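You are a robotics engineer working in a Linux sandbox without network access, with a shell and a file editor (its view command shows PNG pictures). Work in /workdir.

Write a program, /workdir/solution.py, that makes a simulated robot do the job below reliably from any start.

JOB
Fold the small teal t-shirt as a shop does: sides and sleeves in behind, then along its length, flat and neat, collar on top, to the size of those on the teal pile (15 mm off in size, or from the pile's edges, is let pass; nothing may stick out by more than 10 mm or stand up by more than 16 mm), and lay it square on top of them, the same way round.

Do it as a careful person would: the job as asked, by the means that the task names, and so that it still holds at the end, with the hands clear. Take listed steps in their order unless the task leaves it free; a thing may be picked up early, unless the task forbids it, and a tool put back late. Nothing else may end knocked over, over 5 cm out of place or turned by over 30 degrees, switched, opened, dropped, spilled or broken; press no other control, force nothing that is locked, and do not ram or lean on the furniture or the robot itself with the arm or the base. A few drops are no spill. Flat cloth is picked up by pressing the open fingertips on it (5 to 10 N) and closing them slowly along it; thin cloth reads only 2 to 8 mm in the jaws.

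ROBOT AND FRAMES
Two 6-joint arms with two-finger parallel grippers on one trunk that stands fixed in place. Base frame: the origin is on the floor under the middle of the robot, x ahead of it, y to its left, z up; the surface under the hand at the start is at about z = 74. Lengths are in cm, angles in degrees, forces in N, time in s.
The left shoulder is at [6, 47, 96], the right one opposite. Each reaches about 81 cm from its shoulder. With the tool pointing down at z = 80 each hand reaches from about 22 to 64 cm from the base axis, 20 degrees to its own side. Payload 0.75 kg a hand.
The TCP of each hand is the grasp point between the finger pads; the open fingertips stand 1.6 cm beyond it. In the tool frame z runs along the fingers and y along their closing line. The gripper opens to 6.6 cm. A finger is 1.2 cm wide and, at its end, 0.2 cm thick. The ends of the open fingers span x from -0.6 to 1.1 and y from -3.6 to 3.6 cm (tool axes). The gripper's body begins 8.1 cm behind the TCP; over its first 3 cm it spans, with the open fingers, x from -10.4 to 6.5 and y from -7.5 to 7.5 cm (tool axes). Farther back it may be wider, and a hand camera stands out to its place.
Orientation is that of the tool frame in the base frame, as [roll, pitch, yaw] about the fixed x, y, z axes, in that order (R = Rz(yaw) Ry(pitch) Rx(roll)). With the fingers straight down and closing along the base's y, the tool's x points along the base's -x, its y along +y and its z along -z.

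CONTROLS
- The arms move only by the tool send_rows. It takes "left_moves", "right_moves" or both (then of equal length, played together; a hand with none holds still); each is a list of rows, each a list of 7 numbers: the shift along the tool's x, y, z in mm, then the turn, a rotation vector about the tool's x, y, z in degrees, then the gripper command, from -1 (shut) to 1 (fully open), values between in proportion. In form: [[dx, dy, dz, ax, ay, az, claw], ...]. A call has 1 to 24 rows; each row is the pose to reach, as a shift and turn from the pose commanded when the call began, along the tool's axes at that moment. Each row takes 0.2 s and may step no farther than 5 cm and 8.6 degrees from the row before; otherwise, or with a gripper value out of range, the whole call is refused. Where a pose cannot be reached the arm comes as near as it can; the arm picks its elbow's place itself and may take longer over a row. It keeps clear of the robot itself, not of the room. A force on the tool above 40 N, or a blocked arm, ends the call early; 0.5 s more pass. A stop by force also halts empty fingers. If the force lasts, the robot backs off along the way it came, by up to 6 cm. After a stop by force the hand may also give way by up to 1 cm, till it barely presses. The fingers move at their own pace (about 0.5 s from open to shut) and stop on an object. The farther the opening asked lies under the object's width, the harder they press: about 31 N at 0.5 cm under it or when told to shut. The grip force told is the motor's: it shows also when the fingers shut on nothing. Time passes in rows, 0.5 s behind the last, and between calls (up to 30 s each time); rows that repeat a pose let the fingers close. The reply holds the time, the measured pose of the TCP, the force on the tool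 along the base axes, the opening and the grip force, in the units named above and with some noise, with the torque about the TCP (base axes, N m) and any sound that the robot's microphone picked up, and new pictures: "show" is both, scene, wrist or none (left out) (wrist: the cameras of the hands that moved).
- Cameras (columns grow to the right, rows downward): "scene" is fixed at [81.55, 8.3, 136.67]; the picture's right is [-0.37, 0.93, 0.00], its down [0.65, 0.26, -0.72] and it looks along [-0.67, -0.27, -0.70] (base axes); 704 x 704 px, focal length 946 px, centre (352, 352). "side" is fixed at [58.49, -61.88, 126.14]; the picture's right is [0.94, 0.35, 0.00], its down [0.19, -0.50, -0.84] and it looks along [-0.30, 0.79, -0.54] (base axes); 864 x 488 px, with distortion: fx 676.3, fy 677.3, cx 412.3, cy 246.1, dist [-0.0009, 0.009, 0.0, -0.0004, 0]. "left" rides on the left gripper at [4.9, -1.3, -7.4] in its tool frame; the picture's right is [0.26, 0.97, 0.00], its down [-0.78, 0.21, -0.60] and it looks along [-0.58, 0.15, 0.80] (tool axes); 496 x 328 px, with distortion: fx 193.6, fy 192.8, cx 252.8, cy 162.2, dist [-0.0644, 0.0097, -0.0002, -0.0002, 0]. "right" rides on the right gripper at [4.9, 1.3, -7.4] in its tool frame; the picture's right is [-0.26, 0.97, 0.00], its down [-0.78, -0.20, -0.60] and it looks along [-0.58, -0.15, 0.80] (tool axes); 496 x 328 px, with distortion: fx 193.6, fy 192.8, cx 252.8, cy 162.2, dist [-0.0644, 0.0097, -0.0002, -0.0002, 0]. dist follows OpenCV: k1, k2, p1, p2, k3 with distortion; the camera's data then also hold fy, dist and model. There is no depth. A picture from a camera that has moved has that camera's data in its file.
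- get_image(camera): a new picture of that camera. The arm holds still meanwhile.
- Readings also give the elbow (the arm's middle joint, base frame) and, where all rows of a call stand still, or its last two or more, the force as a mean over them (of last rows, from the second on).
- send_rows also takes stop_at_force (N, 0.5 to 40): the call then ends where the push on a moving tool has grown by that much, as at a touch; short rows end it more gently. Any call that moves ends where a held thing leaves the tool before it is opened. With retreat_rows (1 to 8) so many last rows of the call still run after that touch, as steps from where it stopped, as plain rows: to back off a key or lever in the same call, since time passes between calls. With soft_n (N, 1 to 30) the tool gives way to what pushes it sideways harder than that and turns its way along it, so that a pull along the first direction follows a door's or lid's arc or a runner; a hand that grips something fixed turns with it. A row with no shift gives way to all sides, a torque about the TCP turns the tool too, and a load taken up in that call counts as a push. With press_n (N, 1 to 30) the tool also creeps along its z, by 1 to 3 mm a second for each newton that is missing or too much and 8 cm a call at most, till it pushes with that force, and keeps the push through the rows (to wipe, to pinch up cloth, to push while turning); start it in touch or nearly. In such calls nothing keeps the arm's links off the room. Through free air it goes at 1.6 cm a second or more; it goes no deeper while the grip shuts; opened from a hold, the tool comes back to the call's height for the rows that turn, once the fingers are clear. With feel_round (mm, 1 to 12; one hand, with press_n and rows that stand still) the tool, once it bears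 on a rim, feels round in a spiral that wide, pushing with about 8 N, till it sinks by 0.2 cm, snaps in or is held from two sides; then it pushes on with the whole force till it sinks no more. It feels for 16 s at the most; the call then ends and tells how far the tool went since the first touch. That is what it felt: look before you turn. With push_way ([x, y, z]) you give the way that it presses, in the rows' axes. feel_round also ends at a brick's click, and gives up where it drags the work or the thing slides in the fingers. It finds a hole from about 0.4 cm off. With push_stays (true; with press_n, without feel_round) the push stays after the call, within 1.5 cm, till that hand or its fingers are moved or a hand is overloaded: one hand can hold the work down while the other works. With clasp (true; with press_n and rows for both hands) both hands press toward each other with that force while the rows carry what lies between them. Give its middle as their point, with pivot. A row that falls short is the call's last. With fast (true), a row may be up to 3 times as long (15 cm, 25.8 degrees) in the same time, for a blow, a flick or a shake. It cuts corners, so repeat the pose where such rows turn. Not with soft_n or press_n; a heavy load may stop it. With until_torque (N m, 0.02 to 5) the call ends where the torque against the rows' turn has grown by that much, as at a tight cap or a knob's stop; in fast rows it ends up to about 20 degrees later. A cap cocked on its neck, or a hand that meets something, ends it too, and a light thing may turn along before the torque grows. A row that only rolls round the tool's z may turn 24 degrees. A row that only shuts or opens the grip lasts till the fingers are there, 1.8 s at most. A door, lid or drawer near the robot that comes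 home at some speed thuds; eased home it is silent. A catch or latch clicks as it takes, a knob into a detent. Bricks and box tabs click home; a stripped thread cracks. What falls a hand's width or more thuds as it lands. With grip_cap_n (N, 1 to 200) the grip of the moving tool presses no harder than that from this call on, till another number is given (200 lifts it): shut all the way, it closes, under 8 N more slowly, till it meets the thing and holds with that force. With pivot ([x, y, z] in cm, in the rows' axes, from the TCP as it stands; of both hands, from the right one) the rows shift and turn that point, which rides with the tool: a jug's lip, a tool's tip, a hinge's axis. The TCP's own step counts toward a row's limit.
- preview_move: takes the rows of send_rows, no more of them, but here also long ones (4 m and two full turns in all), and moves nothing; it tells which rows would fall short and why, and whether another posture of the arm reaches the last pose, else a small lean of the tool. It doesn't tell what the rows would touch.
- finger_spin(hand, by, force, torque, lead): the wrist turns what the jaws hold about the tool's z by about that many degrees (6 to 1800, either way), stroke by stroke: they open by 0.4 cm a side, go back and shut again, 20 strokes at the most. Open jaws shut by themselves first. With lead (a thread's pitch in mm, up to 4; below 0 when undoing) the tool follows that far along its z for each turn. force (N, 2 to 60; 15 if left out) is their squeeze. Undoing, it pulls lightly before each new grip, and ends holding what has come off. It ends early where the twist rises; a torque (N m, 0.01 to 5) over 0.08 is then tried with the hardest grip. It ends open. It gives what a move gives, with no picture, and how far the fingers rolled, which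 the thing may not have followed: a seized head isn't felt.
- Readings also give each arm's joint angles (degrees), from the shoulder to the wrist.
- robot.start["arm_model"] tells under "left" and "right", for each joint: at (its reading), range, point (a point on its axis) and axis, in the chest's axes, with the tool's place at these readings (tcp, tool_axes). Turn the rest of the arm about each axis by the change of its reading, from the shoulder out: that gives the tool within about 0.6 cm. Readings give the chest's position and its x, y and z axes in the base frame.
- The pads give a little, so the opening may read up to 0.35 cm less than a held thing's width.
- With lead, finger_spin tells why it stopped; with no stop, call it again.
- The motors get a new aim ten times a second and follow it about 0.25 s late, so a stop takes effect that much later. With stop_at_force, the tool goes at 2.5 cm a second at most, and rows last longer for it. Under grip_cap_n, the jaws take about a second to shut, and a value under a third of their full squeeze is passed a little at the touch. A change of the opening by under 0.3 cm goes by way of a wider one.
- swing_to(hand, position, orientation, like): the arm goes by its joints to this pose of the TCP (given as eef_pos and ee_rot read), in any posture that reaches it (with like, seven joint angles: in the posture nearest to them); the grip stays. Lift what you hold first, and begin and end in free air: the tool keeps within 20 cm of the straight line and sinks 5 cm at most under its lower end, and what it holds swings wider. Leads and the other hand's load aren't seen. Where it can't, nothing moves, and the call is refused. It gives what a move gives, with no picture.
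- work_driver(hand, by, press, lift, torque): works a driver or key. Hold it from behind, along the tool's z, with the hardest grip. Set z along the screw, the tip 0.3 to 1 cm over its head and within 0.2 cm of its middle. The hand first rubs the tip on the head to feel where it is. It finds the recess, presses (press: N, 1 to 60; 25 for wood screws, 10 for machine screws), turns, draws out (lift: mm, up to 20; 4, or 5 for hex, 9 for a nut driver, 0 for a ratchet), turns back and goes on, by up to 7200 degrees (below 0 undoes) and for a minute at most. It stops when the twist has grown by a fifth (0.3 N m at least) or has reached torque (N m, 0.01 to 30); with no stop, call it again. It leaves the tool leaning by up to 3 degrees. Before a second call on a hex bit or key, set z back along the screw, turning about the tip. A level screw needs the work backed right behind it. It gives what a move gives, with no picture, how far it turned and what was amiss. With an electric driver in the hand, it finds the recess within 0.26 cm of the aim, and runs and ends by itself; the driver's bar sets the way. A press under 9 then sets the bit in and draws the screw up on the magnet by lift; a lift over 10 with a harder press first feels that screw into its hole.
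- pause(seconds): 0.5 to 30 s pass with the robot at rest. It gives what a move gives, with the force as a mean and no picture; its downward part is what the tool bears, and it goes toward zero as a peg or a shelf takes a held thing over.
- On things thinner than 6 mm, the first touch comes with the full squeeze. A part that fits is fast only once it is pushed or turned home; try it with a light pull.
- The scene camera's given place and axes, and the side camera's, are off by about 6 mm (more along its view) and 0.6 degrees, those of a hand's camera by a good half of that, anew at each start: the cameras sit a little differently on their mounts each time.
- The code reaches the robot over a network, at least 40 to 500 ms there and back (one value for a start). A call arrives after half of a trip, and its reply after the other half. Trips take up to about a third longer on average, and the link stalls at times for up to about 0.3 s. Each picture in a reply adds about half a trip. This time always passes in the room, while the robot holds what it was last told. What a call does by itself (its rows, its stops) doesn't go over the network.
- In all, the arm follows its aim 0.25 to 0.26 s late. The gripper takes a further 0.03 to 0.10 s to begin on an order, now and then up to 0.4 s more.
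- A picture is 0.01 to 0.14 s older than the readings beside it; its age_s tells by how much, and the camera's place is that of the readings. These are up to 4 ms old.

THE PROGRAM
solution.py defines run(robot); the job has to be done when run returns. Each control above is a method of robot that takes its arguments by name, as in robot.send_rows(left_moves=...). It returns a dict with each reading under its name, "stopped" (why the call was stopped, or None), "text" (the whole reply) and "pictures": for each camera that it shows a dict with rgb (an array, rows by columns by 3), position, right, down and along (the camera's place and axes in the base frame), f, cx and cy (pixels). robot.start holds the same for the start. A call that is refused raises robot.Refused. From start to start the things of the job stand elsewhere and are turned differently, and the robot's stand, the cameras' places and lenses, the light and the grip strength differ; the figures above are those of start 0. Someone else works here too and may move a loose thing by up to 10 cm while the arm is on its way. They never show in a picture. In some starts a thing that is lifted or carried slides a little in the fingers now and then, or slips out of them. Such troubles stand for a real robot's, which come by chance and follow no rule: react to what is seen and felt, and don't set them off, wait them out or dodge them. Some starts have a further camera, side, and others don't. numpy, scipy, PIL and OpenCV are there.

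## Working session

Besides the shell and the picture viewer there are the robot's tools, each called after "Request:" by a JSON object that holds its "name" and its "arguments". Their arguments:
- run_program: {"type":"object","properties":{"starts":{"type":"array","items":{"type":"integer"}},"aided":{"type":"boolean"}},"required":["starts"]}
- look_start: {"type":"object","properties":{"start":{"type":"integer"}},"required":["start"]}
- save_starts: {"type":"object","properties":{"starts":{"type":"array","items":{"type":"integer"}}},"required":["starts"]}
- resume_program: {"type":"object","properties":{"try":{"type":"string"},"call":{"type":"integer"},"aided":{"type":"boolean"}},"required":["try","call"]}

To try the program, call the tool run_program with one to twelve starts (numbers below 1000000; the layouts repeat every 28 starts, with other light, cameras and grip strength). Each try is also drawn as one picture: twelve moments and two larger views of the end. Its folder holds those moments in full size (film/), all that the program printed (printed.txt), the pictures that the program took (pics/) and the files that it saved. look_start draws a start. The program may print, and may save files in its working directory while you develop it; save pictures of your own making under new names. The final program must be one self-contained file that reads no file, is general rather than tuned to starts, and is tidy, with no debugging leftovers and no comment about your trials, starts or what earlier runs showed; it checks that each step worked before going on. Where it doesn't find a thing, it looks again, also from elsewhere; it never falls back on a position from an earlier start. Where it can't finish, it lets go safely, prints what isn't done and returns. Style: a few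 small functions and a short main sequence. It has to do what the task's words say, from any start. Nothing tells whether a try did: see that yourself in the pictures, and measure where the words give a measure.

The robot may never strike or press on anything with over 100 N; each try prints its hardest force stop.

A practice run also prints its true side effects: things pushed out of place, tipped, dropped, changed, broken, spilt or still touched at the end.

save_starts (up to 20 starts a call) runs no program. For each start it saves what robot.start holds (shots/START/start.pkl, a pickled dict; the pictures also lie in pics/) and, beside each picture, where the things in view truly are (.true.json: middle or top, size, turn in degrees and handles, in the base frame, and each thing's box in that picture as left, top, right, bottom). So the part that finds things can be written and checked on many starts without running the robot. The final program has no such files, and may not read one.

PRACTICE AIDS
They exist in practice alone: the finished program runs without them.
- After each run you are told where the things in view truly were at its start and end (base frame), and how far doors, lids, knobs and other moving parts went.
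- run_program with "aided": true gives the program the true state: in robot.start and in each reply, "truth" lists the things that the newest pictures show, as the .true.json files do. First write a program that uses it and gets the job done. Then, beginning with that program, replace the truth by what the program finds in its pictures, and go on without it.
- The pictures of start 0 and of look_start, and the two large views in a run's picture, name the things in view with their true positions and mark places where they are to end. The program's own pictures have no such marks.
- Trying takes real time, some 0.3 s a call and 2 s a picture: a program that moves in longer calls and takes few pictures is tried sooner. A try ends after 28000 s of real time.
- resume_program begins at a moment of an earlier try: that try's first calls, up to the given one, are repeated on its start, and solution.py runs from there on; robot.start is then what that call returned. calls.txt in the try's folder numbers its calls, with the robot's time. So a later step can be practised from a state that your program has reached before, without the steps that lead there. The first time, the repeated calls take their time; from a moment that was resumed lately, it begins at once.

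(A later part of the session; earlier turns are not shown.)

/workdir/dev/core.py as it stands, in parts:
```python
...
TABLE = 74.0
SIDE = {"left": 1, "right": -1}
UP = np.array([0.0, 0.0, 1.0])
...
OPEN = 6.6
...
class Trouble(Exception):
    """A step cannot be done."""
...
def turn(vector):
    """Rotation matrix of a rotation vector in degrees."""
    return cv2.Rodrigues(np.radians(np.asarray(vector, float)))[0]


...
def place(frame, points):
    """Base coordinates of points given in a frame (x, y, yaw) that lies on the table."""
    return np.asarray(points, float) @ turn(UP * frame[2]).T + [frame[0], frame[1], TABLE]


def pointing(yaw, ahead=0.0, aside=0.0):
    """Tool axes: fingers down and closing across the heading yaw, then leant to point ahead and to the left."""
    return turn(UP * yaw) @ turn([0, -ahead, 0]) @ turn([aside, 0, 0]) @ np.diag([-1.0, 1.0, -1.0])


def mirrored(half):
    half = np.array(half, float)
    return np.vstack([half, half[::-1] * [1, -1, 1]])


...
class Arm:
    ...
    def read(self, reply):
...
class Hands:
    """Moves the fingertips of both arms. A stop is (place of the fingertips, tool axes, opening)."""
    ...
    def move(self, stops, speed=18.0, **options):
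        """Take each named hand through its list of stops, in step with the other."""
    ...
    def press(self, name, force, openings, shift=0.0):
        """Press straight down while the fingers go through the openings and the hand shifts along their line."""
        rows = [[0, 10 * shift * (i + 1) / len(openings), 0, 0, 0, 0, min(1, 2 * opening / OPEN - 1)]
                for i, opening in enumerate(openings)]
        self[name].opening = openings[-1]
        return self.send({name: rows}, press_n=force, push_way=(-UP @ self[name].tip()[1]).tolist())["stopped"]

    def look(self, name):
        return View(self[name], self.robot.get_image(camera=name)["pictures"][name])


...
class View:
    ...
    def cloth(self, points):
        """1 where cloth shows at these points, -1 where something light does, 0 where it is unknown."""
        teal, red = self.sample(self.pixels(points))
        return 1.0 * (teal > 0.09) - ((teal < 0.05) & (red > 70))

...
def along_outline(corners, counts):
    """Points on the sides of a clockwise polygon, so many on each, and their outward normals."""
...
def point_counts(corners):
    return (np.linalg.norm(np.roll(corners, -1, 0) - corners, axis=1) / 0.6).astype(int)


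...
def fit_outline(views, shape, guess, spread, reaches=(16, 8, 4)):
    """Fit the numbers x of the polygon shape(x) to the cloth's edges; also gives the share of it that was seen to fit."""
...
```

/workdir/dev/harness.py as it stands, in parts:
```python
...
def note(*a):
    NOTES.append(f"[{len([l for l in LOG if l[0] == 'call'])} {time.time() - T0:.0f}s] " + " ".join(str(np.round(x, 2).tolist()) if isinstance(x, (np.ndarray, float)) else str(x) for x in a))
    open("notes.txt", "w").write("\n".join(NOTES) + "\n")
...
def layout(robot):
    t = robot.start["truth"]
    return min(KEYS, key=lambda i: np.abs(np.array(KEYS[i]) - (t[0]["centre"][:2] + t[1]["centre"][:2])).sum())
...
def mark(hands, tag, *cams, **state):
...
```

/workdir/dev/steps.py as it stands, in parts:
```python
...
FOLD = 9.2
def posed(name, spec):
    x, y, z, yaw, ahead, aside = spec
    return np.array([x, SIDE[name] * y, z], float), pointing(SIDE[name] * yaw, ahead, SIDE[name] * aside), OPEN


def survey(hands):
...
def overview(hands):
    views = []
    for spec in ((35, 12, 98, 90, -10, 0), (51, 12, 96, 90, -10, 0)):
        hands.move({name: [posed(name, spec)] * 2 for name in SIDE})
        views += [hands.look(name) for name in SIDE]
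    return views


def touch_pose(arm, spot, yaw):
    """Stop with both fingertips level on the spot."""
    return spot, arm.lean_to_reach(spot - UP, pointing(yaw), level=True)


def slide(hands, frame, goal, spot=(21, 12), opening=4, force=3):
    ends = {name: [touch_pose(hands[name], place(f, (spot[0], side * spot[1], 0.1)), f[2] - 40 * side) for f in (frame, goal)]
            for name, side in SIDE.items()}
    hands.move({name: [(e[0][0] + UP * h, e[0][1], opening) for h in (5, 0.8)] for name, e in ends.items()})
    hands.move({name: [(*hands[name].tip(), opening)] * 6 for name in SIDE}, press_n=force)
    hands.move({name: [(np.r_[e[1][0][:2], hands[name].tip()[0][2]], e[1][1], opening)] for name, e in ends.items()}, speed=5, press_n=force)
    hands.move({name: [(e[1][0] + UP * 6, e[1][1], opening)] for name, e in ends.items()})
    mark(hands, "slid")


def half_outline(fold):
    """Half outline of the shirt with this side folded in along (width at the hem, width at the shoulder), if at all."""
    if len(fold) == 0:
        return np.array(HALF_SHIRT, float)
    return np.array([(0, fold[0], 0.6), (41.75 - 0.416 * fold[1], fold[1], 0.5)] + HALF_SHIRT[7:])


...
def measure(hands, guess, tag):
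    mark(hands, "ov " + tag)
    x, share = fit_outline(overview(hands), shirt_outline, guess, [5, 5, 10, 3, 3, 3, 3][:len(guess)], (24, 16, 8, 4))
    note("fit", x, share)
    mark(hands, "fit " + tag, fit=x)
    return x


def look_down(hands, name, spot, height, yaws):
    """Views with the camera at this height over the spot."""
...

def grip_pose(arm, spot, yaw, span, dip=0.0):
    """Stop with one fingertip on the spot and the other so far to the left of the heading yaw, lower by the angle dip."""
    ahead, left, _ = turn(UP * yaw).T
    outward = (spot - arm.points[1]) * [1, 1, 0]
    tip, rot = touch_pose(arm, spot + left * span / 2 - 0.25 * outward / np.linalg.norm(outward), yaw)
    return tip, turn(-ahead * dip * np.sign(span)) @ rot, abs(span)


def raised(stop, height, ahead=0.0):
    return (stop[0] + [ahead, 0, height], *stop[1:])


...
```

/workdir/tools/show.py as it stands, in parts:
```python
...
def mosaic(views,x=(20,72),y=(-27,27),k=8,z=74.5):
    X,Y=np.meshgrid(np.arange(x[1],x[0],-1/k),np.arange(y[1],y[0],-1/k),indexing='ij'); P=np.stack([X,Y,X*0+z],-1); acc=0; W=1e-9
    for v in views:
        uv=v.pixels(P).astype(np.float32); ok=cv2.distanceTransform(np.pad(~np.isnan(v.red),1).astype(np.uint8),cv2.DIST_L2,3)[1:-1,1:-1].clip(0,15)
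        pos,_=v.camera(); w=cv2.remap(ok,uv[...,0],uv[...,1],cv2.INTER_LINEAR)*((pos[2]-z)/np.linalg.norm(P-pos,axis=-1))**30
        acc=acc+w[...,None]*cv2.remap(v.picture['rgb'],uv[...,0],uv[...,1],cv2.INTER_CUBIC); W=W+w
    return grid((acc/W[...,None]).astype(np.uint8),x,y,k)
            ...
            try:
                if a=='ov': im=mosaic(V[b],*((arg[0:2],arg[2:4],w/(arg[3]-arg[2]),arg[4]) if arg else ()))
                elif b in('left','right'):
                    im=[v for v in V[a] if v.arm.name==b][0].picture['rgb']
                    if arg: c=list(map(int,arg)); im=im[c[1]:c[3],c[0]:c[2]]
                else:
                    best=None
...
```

View /workdir/tmp/a.png

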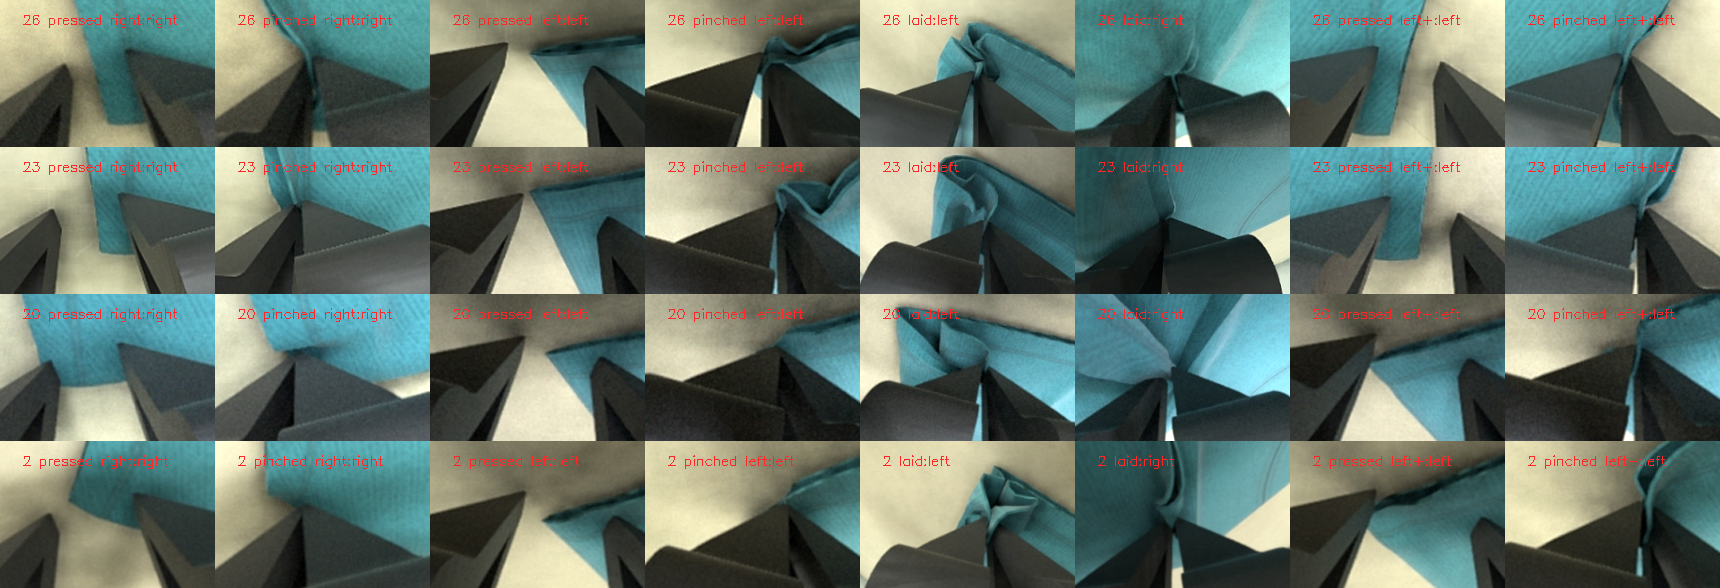

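```bash
cd /workdir && R=@150,40,370,205; python tools/show.py tmp/a.png 6 290 008 26,8,2,13,7,5 "pressed right+++:right$R" "pinched right+++:right$R" ; grep -h "pinched right" runs/008_start{26,8,2,13,7,5}/notes.txt | awk 'NR%4==0' | cut -d' ' -f19-
```

```text
r [45.21, -1.11, 74.96] err [0.63, 0.26, -0.24] gap 0.81 Fz 10.0
r [44.96, 1.44, 74.94] err [1.02, 0.67, -0.26] gap 0.51 Fz 7.7
r [45.89, -1.97, 74.3] err [0.6, 0.32, -0.9] gap 0.36 Fz 9.4
r [48.97, 0.03, 74.83] err [1.14, 0.91, -0.37] gap 0.38 Fz 8.6
r [46.23, -0.58, 74.6] err [1.38, 0.72, -0.6] gap 0.4 Fz 12.0
r [43.08, -1.97, 75.02] err [1.25, 0.73, -0.18] gap 0.47 Fz 8.3
```

View /workdir/tmp/a.png

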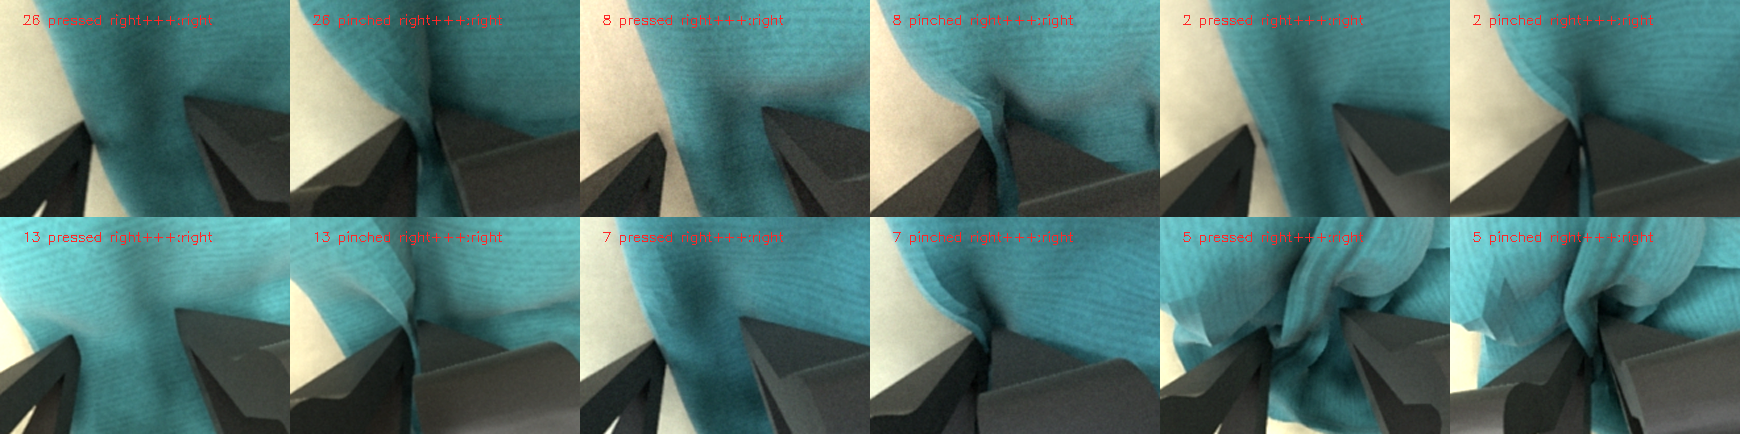

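```bash
cd /workdir && python - <<'E'
s=open('tools/show.py').read()
s=s.replace("""                if a=='ov': im=mosaic(V[b],*((arg[0:2],arg[2:4],w/(arg[3]-arg[2]),arg[4]) if arg else ()))""",
"""                if a=='ov':
                    arg=arg or [20,72,-27,27,74.3]; k=w/(arg[3]-arg[2]); im=np.ascontiguousarray(mosaic(V[b],arg[0:2],arg[2:4],k,arg[4]))
                    st=S.get('fit'+b[2:],[0,0,0,{}])[3]; o=st.get('outline', C.place(st['fit'],C.mirrored(C.HALF_SHIRT)) if len(st.get('fit',''))==3 else None)
                    if o is not None and 'NOFIT' not in os.environ:
                        for p in C.along_outline(o,C.point_counts(o)//2+1)[0]: cv2.circle(im,(int((arg[3]-p[1])*k),int((arg[1]-p[0])*k)),1,(255,0,255),-1)""")
open('tools/show.py','w').write(s)
E
python tools/show.py tmp/a.png 4 400 009 20,2,8,3 ov:"ov slid"; for s in 20 2 8 3; do grep -E -A1 "survey|fit slid" runs/009_start$s/notes.txt | cut -c1-420 | grep -v slid; done
```

```text
[37 61s] survey 0.88726044 [22.15, -1.5, -1.32] [0.28, 0.16, 0.23, 0.32, 0.19, 0.28, 0.36, 0.27, 0.21, 0.14, 0.21, 0.19, 0.3, 0.2, 0.34, 0.35, 0.31, 0.14] [-0.24, 0.16, 0.04, 0.03, -1.3, 1.2, -0.06, 0.23, 0.27, 0.04, -0.33, -0.0, -0.18, -0.03, -0.02, -0.41] [-0.57, 0.21, 0.01, 2.31, -2.0, 0.62, 0.05, -0.22, 0.18, -0.2, -0.14, -0.03, -0.25, 0.27, 0.36, -0.34]
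--
[47 180s]       truth [[26.6, -15.2, 74.2], [26.2, 14.9, 74.2], [57.2, 22.5, 74.1], [53.0, -22.9, 74.2]] [63.5, -1.0, 74.2] 76.1
[37 67s] survey 0.93690616 [24.4, -7.83, 1.76] [0.25, 0.31, 0.23, 0.53, 0.19, 0.42, 0.28, 0.28, 0.15, 0.15, 0.22, 0.19, 0.33, 0.22, 0.42, 0.33, 0.3, 0.13] [-0.2, -0.15, -0.17, 1.26, -0.44, 0.36, -0.05, 0.17, -0.03, 0.48, -0.17, 0.02, 0.01, -0.19, 0.11, -0.27] [-0.45, 0.21, 0.03, 0.68, -0.28, -1.95, 0.04, -0.16, 0.12, -0.09, -0.02, -0.03, -0.14, 0.12, 0.4, -0.42]
--
[47 245s]       truth [[28.1, -15.8, 74.2], [26.2, 14.2, 74.2], [56.5, 23.5, 74.1], [57.0, -22.4, 74.2]] [64.8, 0.6, 74.2] 74.9
[37 62s] survey 0.9016218 [23.17, -4.83, 6.94] [0.25, 0.2, 0.17, 0.27, 0.13, 0.33, 0.37, 0.23, 0.18, 0.27, 0.24, 0.19, 0.16, 0.19, 0.28, 0.43, 0.28, 0.24] [0.92, 0.08, -0.06, -0.87, -2.22, 1.38, -0.18, 0.01, 0.13, -0.06, 0.31, 0.01, 0.28, -0.26, -0.17, -0.45] [-0.23, 0.33, 0.08, -1.39, 1.96, 2.61, 0.17, 0.0, 0.3, -0.39, -0.32, 0.01, 0.13, 0.17, 0.52, -0.3]
--
[47 174s]       truth [[28.0, -15.4, 74.2], [25.9, 14.6, 74.2], [55.3, 24.3, 74.2], [57.0, -21.6, 74.3]] [64.1, 1.6, 74.2] 75.3
[37 67s] survey 0.90321493 [24.6, -2.72, 2.19] [0.23, 0.29, 0.19, 0.32, 0.15, 0.36, 0.37, 0.26, 0.14, 0.17, 0.16, 0.17, 0.17, 0.13, 0.3, 0.37, 0.29, 0.29] [-1.08, -0.13, 0.27, 2.49, 0.05, -1.06, 0.24, 0.02, 0.2, 0.14, -0.05, 0.0, 0.36, -0.08, -0.31, -0.27] [0.55, 0.2, 0.36, -1.47, -2.62, -1.02, -0.26, -0.01, 0.38, 0.19, -0.32, -0.02, 0.12, 0.16, -0.19, -0.2]
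--
[47 209s]       truth [[27.4, -15.4, 74.2], [26.5, 14.7, 74.2], [57.1, 23.1, 74.1], [56.4, -22.8, 74.2]] [64.8, 0.0, 74.2] 75.0
```

View /workdir/tmp/a.png

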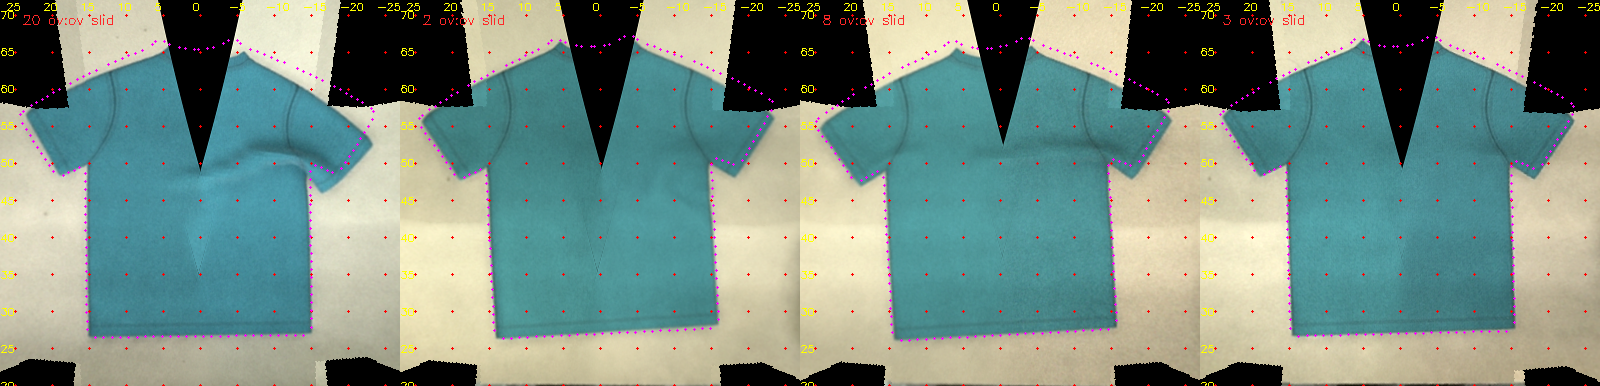

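```bash
cd /workdir && python - <<'E'
s=open('dev/steps.py').read()
s=s.replace("((35, 12, 98, 90, -10, 0), (51, 12, 96, 90, -10, 0))","((35, 11, 98, 75, -10, 0), (53, 11, 95, 75, -12, 0))")
s=s.replace('''def slide(hands, frame, goal, spot=(21, 12), opening=4, force=3):
''','''def slide(hands, frame, goal, opening=4, force=3):
    spot = 22 + 10 * (goal[0] - frame[0]) / (np.linalg.norm(goal[:2] - frame[:2]) + 0.1), 13
''')
s=s[:s.index('def grip_pose(')]+'''def raised(stop, height):
    return (stop[0] + UP * height, *stop[1:])


class Grip:
    """A pinch at the cloth's edge: one fingertip stands bite inside it, the other comes over the table from outside.

    The hand has the heading yaw; outside is to its left if side is 1, and to its right if it is -1.
    """

    def __init__(self, name, edge, yaw, side, bite, dip=2.5):
        self.name, self.edge, self.yaw, self.side, self.bite, self.dip = name, edge, yaw, side, bite, dip
        self.ahead, self.out = turn(UP * yaw)[:, 0], turn(UP * yaw)[:, 1] * side

    def stop(self, arm):
        span = self.bite + P["spare"]
        away = (self.edge - arm.points[1]) * [1, 1, 0]
        middle = self.edge + self.out * (span / 2 - self.bite) - 0.25 * away / np.linalg.norm(away)
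        tip, rot = touch_pose(arm, np.r_[middle[:2], TABLE], self.yaw)
        return tip, turn(-self.ahead * self.side * self.dip) @ rot, span

    def hover(self, arm):
        return (*raised(self.stop(arm), 8)[:2], OPEN)

    def find_edge(self, view):
        steps = np.arange(-3.5, 3.5, 0.05)
        lines = self.edge + steps[:, None, None] * self.out + np.linspace(-0.4, 0.4, 5)[:, None] * self.ahead
        shift = steps[np.cumsum(view.cloth(lines).sum(1)).argmax()]
        note("edge shift", shift)
        self.edge = self.edge + shift * self.out


def pinch(hands, grip):
    """Gather the cloth against the inner fingertip; bite deeper if the fingers come up empty."""
    name, arm, force = grip.name, hands[grip.name], P["force"]
    for _ in range(3):
        hands.move({name: [grip.hover(arm)] * 2})
        mark(hands, "hover " + name)
        grip.find_edge(hands.look(name))
        hands.move({name: [raised(grip.stop(arm), height) for height in (5, 3, 0.9)]}, speed=10)
        hands.press(name, force, [arm.opening] * 6)
        mark(hands, "pressed " + name, name)
        for _ in range(3):
            steps = list(np.linspace(arm.gap, 0, int(arm.gap / 0.32) + 1)[1:]) + [0, 0]
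            if not hands.press(name, force, steps, -P["follow"] * grip.side * arm.gap / 2):
                break
        mark(hands, "pinched " + name, name)
        if arm.gap > 0.07:
            return
        grip.bite += 0.4
    raise Trouble(f"the {name} hand gets no hold of the cloth")


def lift(hands, grips, paths):
    """Pinch and raise the cloth; if a hand loses it, lay it back and take hold again."""
    for _ in range(3):
        for grip in grips:
            if not 0.07 < hands[grip.name].gap < 2:
                pinch(hands, grip)
        down = {grip.name: [(hands[grip.name].tip()[0] + UP * 0.7, hands[grip.name].tip()[1], 0)] for grip in grips}
        hands.move(paths(), speed=10)
        if all(hands[grip.name].gap > 0.07 for grip in grips):
            return
        hands.move(down, speed=10)
    raise Trouble("the cloth keeps slipping from the fingers")
'''
open('dev/steps.py','w').write(s)
E
cat > dev/side.py <<'E'


def fold_side(hands, frame, s):
    near, far = ("left", "right") if s < 0 else ("right", "left")
    grips = [Grip(far, place(frame, (P["su"], s * (18.95 + 0.634 * (P["su"] - 21.6)), 0.3)), frame[2] + s * 32, s, P["sb"]),
             Grip(near, place(frame, (P["hu"], s * 15.15, 0.3)), frame[2] + s * 30, s, P["hb"])]
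    hands.move({g.name: [raised(g.hover(hands[g.name]), 6) if g.name == far else (np.array([33, -s * 10, 92.]), *g.hover(hands[g.name])[1:])] for g in grips})
    hands.move({g.name: [g.hover(hands[g.name])] for g in grips})
    inward = turn(UP * frame[2]) @ [0, -s, 0]
    def arc(g, across, up, opening=0):
        start = g.edge - g.out * g.bite
        r = (place(frame, (0, s * FOLD, 0)) - start) @ inward; t = (across + 1) / 2
        p = start + inward * (2 * t * r - P["short"][g.name == near] * max(across, 0)) + UP * (up * r + t * (P["lay"][g.name == near] + 0.3 * (s > 0 and g.name == far)))
        if g.name == near: return p, turn([s * P["roll"] * t, 0, 0]) @ turn(UP * -s * 33 * t) @ g.stop(hands[near])[1], opening
        return p, pointing(g.yaw - s * 64 * t), opening
    lift(hands, grips, lambda: {g.name: [arc(g, *d) for d in ((-0.8, 0.35), (-0.4, 0.65), (0, 0.76))] for g in grips})
    mark(hands, "top")
    for _ in range(2):
        if not hands.move({g.name: [arc(g, *d) for d in ((0.45, 0.42), (0.8, 0.08), (1, 0))[_:]] for g in grips}, speed=10): break
    mark(hands, "laid", "left", "right")
    stops = {}
    for g in grips:
        p, R, _ = arc(g, 1, 0); out = inward if g.name == near else turn(UP * -s * 35) @ inward
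        stops[g.name] = [(p + out * a + UP * h, R, 2.6) for a, h in ((0.2, 0.1), (0.8, 0.3), (0.8 + P["brush"], 1), (1 + P["brush"], 6))]
    hands.move(stops, speed=7)
    hands.move({n: [(stops[n][-1][0] + UP * 8 + [0, SIDE[n] * 20, 0], pointing(0), OPEN)] for n in stops})
E
cat > dev/e7.py <<'E'


def fold_length(hands, x):
    frame = x[:3]; u = P["lb"]
    v = {"right": -(x[3] - P["lin"]), "left": x[5] - P["lin"]}
    grips = [Grip(n, place(frame, (0, v[n], 0.5)), frame[2] + 90 * SIDE[n], SIDE[n], u, P["ldip"]) for n in SIDE]
    for g in grips:
        def stop(arm, g=g):
            span = g.bite + P["spare"]
            return np.r_[(g.edge + g.out * (span / 2 - g.bite))[:2], TABLE], turn(-g.ahead * g.side * g.dip) @ pointing(g.yaw, -14), span
        g.stop = stop
    R = lambda n, f: pointing(f[2] + 90 * SIDE[n], -14)
    hands.move({n: [(np.array([36, SIDE[n] * 11, 92.]), R(n, frame), OPEN)] for n in SIDE})
    hands.move({g.name: [g.hover(hands[g.name])] for g in grips})
    way = lambda f, v, pts: {n: [(place(f, (a, v[n], h)), R(n, f), o) for a, h, o in pts] for n in SIDE}
    lift(hands, grips, lambda: way(frame, v, [(u + 0.5, 4, 0)]))
    hands.move(way(frame, v, [(u - P["pull"], 13, 0), (u + 2 - P["pull"], 14, 0), (11 - P["pull"], 14, 0)]), speed=10)
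    mark(hands, "ov lifted")
    views = [hands.look(n) for n in SIDE]
    us = np.arange(20, 45, 0.25); line = sum(w.cloth(place(frame, np.stack(np.meshgrid(us, np.arange(-7, 7.1), [0.2], indexing="ij"), -1))).sum((1, 2)) for w in views)
    drag = 39.0 - us[np.cumsum(line).argmax()]
    def upper(f):
        half = [half_outline(x[i:i + 2]) for i in (5, 3)]
        for h in half: h[0] += (h[1] - h[0]) * 0.6
        return place(f, np.vstack([half[0], half[1][::-1] * [1, -1, 1]]) - [38, 0, 0])
    f, share = fit_outline(views, upper, np.r_[place(frame, (38 - drag, 0, 0))[:2], frame[2]], [2, 2, 4], (12, 8, 4))
    note("drag", drag, f, share); mark(hands, "fit lifted", "side", "scene", outline=upper(f))
    mid = (x[6] - x[4]) / 2; half = (v["left"] - v["right"]) / 2; v = {n: mid + SIDE[n] * half for n in SIDE}
    e = P["e"] - 38 - u
    hands.move(way(f, v, [(e - 17, 13.5, 0), (e - 8, 7, 0), (e - 3, 3.2, 0), (e, 2.4, 0)]), speed=10)
    mark(hands, "laid3", "left", "right", "side")
    hands.move(way(f, v, [(e + 0.2, 2.5, 3), (e + 0.9, 2.7, 3), (e + 3, 3.5, 3), (e + 3, 9, 3)]), speed=7)
    hands.move({n: [(np.array([50, SIDE[n] * 13, 92.]), R(n, frame), OPEN)] for n in SIDE})
    return np.r_[place(f, (-18.5, mid, 0))[:2], f[2]]

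def packet_outline(x):
    return place(x, [(0, x[3], 1), (x[5], x[4], 0.8), (x[5], -x[4], 0.8), (0, -x[3], 1)])

def transfer(hands, x, pile):
    n = "right"; frame = x[:3]; bite = P["tb"]
    g = Grip(n, place(frame, (0, 0, 1.0)), frame[2] - 90, -1, bite, P["tdip"])
    hands.move({n: [raised(g.hover(hands[n]), 8)]})
    R = pointing(frame[2] - 90)
    lift(hands, [g], lambda: {n: [(place(frame, (bite + 1, 0, 5)), R, 0)]})
    hands.move({n: [(place(frame, (a, 0, h)), R, 0) for a, h in ((bite + 4, 12), (bite + 7, 18), (bite + 7, 29 - bite))]}, speed=12)
    mark(hands, "hung", "side", "scene", "left")
    R = pointing(pile[2] + 90); top = 6.1; L = 20.5 - bite
    far = place(pile, (15, 0, 29 - bite))
    hands.move({n: [((hands[n].tip()[0] + far) / 2, pointing((frame[2] + pile[2]) / 2), 0), (far, R, 0), (place(pile, (15, 0, top + L - 2)), R, 0)]}, speed=14)
    mark(hands, "behind", "side", "scene")
    hands.move({"left": [(np.array([min(pile[0], 40), -4, 90.]), pointing(-85, 55), OPEN)]})
    end = -10.2 + bite + P["tend"]
    Rt = lambda t: turn(UP * pile[2]) @ turn([0, -t * P["tlean"], 0]) @ pointing(90)
    hands.move({n: [(place(pile, (a, 0, top + h)), Rt(t), 0) for a, h, t in ((8, L - 3, 0), (3, L - 6.5, 0.2), (-2, L - 11.5, 0.6))]}, speed=8)
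    mark(hands, "draped", "side", "scene", "left")
    hands.move({n: [(place(pile, (a, 0, top + h)), Rt(1), 0) for a, h in ((end + 2, 3), (end, 1.5))]}, speed=6)
    mark(hands, "placed", "side", "scene", "left", "right")
    hands.move({n: [(place(pile, (end - a, 0, top + h)), Rt(1), 3.5) for a, h in ((0.3, 1.7), (1.2, 2.2), (bite + 1, 3.2), (bite + 1, 9))]}, speed=6)

P = dict(force=4, follow=1.3, spare=1.3, su=27.0, sb=1.0, hu=1.5, hb=2.2, short=(0.8, 0.4), lay=(1.3, 0.7), roll=30, brush=2,
         lb=1.8, lin=2.2, ldip=4, pull=3, e=39.3, tb=4, tdip=4, tend=0, tlean=0)
VAR = {1: {}, 3: dict(sb=0.7, hb=1.3, hu=2.0, tb=5), 8: dict(sb=1.4, lb=1.2, tb=3), 10: dict(su=28.2, lb=2.6, tlean=30), 12: dict(hb=1.3, hu=2.6, lb=1.2, tb=5, tlean=40), 26: dict(su=25.7, lin=3, tb=3),
       2: dict(hu=2.4, lb=2.6, lin=1.5), 7: dict(brush=0.3, force=3, tb=5), 5: dict(hb=1.7, hu=2.0, lin=1.5, tlean=40), 20: dict(su=28.2, sb=1.3, follow=1.8, tb=3), 0: dict(force=5.5, tdip=0, tlean=20), 9: dict(sb=0.7, hb=1.7, follow=0.7, tb=5)}
def experiment(robot):
    P.update(VAR[layout(robot)]); note(P)
    t = robot.start["truth"][1]; pile = np.r_[t["centre"][:2], t["yaw"] + 90]
    hands = Hands(robot)
    frame = survey(hands)
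    goal = np.array([26.8, 0.6, 0])
    slide(hands, frame, goal)
    x = measure(hands, goal, "slid")
    for s in (-1, 1):
        fold_side(hands, x[:3], s)
        x = measure(hands, np.r_[x, 9, 9], f"fold{s}")
    f = fold_length(hands, x)
    mark(hands, "ov packet")
    x, share = fit_outline(overview(hands), packet_outline, np.r_[f, 9, 9, 20], [5, 5, 10, 2, 2, 3], (24, 16, 8, 4))
    note("packet", f, x, share); mark(hands, "fit packet", "side", "scene", outline=packet_outline(x), x=x, pile=pile)
    hands.move({"left": [(np.array([40, 24, 96.]), pointing(0), OPEN), (np.array([30, 22, 92.]), pointing(-55, 55), OPEN)]})
    mark(hands, "ov pile")
    look_down(hands, "right", place(pile, (0, 0, 6)), 24, (-45, 45, 0, -90))
    transfer(hands, x, pile)
    mark(hands, "ov end")
    look_down(hands, "right", place(pile, (0, 0, 8)), 24, (90, 45, 0, -45))
    mark(hands, "end", "left")
    hands.move({n: [posed(n, (45, 20, 104, 0, 0, 0))] for n in SIDE})
    mark(hands, "done", "side", "scene")
E
cat >> dev/harness.py <<'E'
def DRY(robot):
    Grip.find_edge = lambda self, view: None
E
cat dev/core.py dev/steps.py dev/harness.py dev/side.py dev/e7.py > solution.py; (python tools/dry.py 1 3 20 8 2 5 &  python tools/dry.py 0 10 12 26 7 9; wait)
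```

```text
0 sim time 262 [189 7s]       truth [[29.9, -27.8, 74.2 
10 sim time 261 [189 8s]       truth [[24.9, -17.8, 74.2 
12 sim time 220 [157 8s] Traceback (most recent call las transfer(hands, x, pile) | lift(hands, [g], lambda: {n: [(place(frame, (bite + 1, 0, 5)), R, 0)]}) | hands.move(paths(), speed=10) | aims = {name: np.array([self[name].aim] + self[name].aims_for(paths[name])) for name in st | before, q = q, self.joints_for(tip, rot, q) | raise Trouble(f"the {self.name} arm has no posture for {tip.round()}") | sol.Trouble: the right arm has no posture for [47.  0. 76.] | 
26 sim time 259 [189 9s]       truth [[24.9, -17.8, 74.2 
7 sim time 260 [189 8s]       truth [[24.9, -22.8, 74.2 
9 sim time 261 [189 9s]       truth [[19.9, -27.8, 74.2 
1 sim time 261 [189 7s]       truth [[22.7, -18.9, 74.2 
3 sim time 222 [158 8s] Traceback (most recent call las transfer(hands, x, pile) | hands.move({n: [(place(frame, (a, 0, h)), R, 0) for a, h in ((bite + 4, 12), (bite + 7, 18 | aims = {name: np.array([self[name].aim] + self[name].aims_for(paths[name])) for name in st | before, q = q, self.joints_for(tip, rot, q) | raise Trouble(f"the {self.name} arm has no posture for {tip.round()}") | sol.Trouble: the right arm has no posture for [49.  1. 82.] | 
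20 sim time 260 [189 8s]       truth [[21.4, -16.7, 74.2 
8 sim time 258 [189 9s]       truth [[25.3, -19.5, 74.2 
2 sim time 261 [189 9s]       truth [[24.9, -22.8, 74.2 
5 sim time 258 [189 9s]       truth [[24.9, -12.8, 74.2 
```

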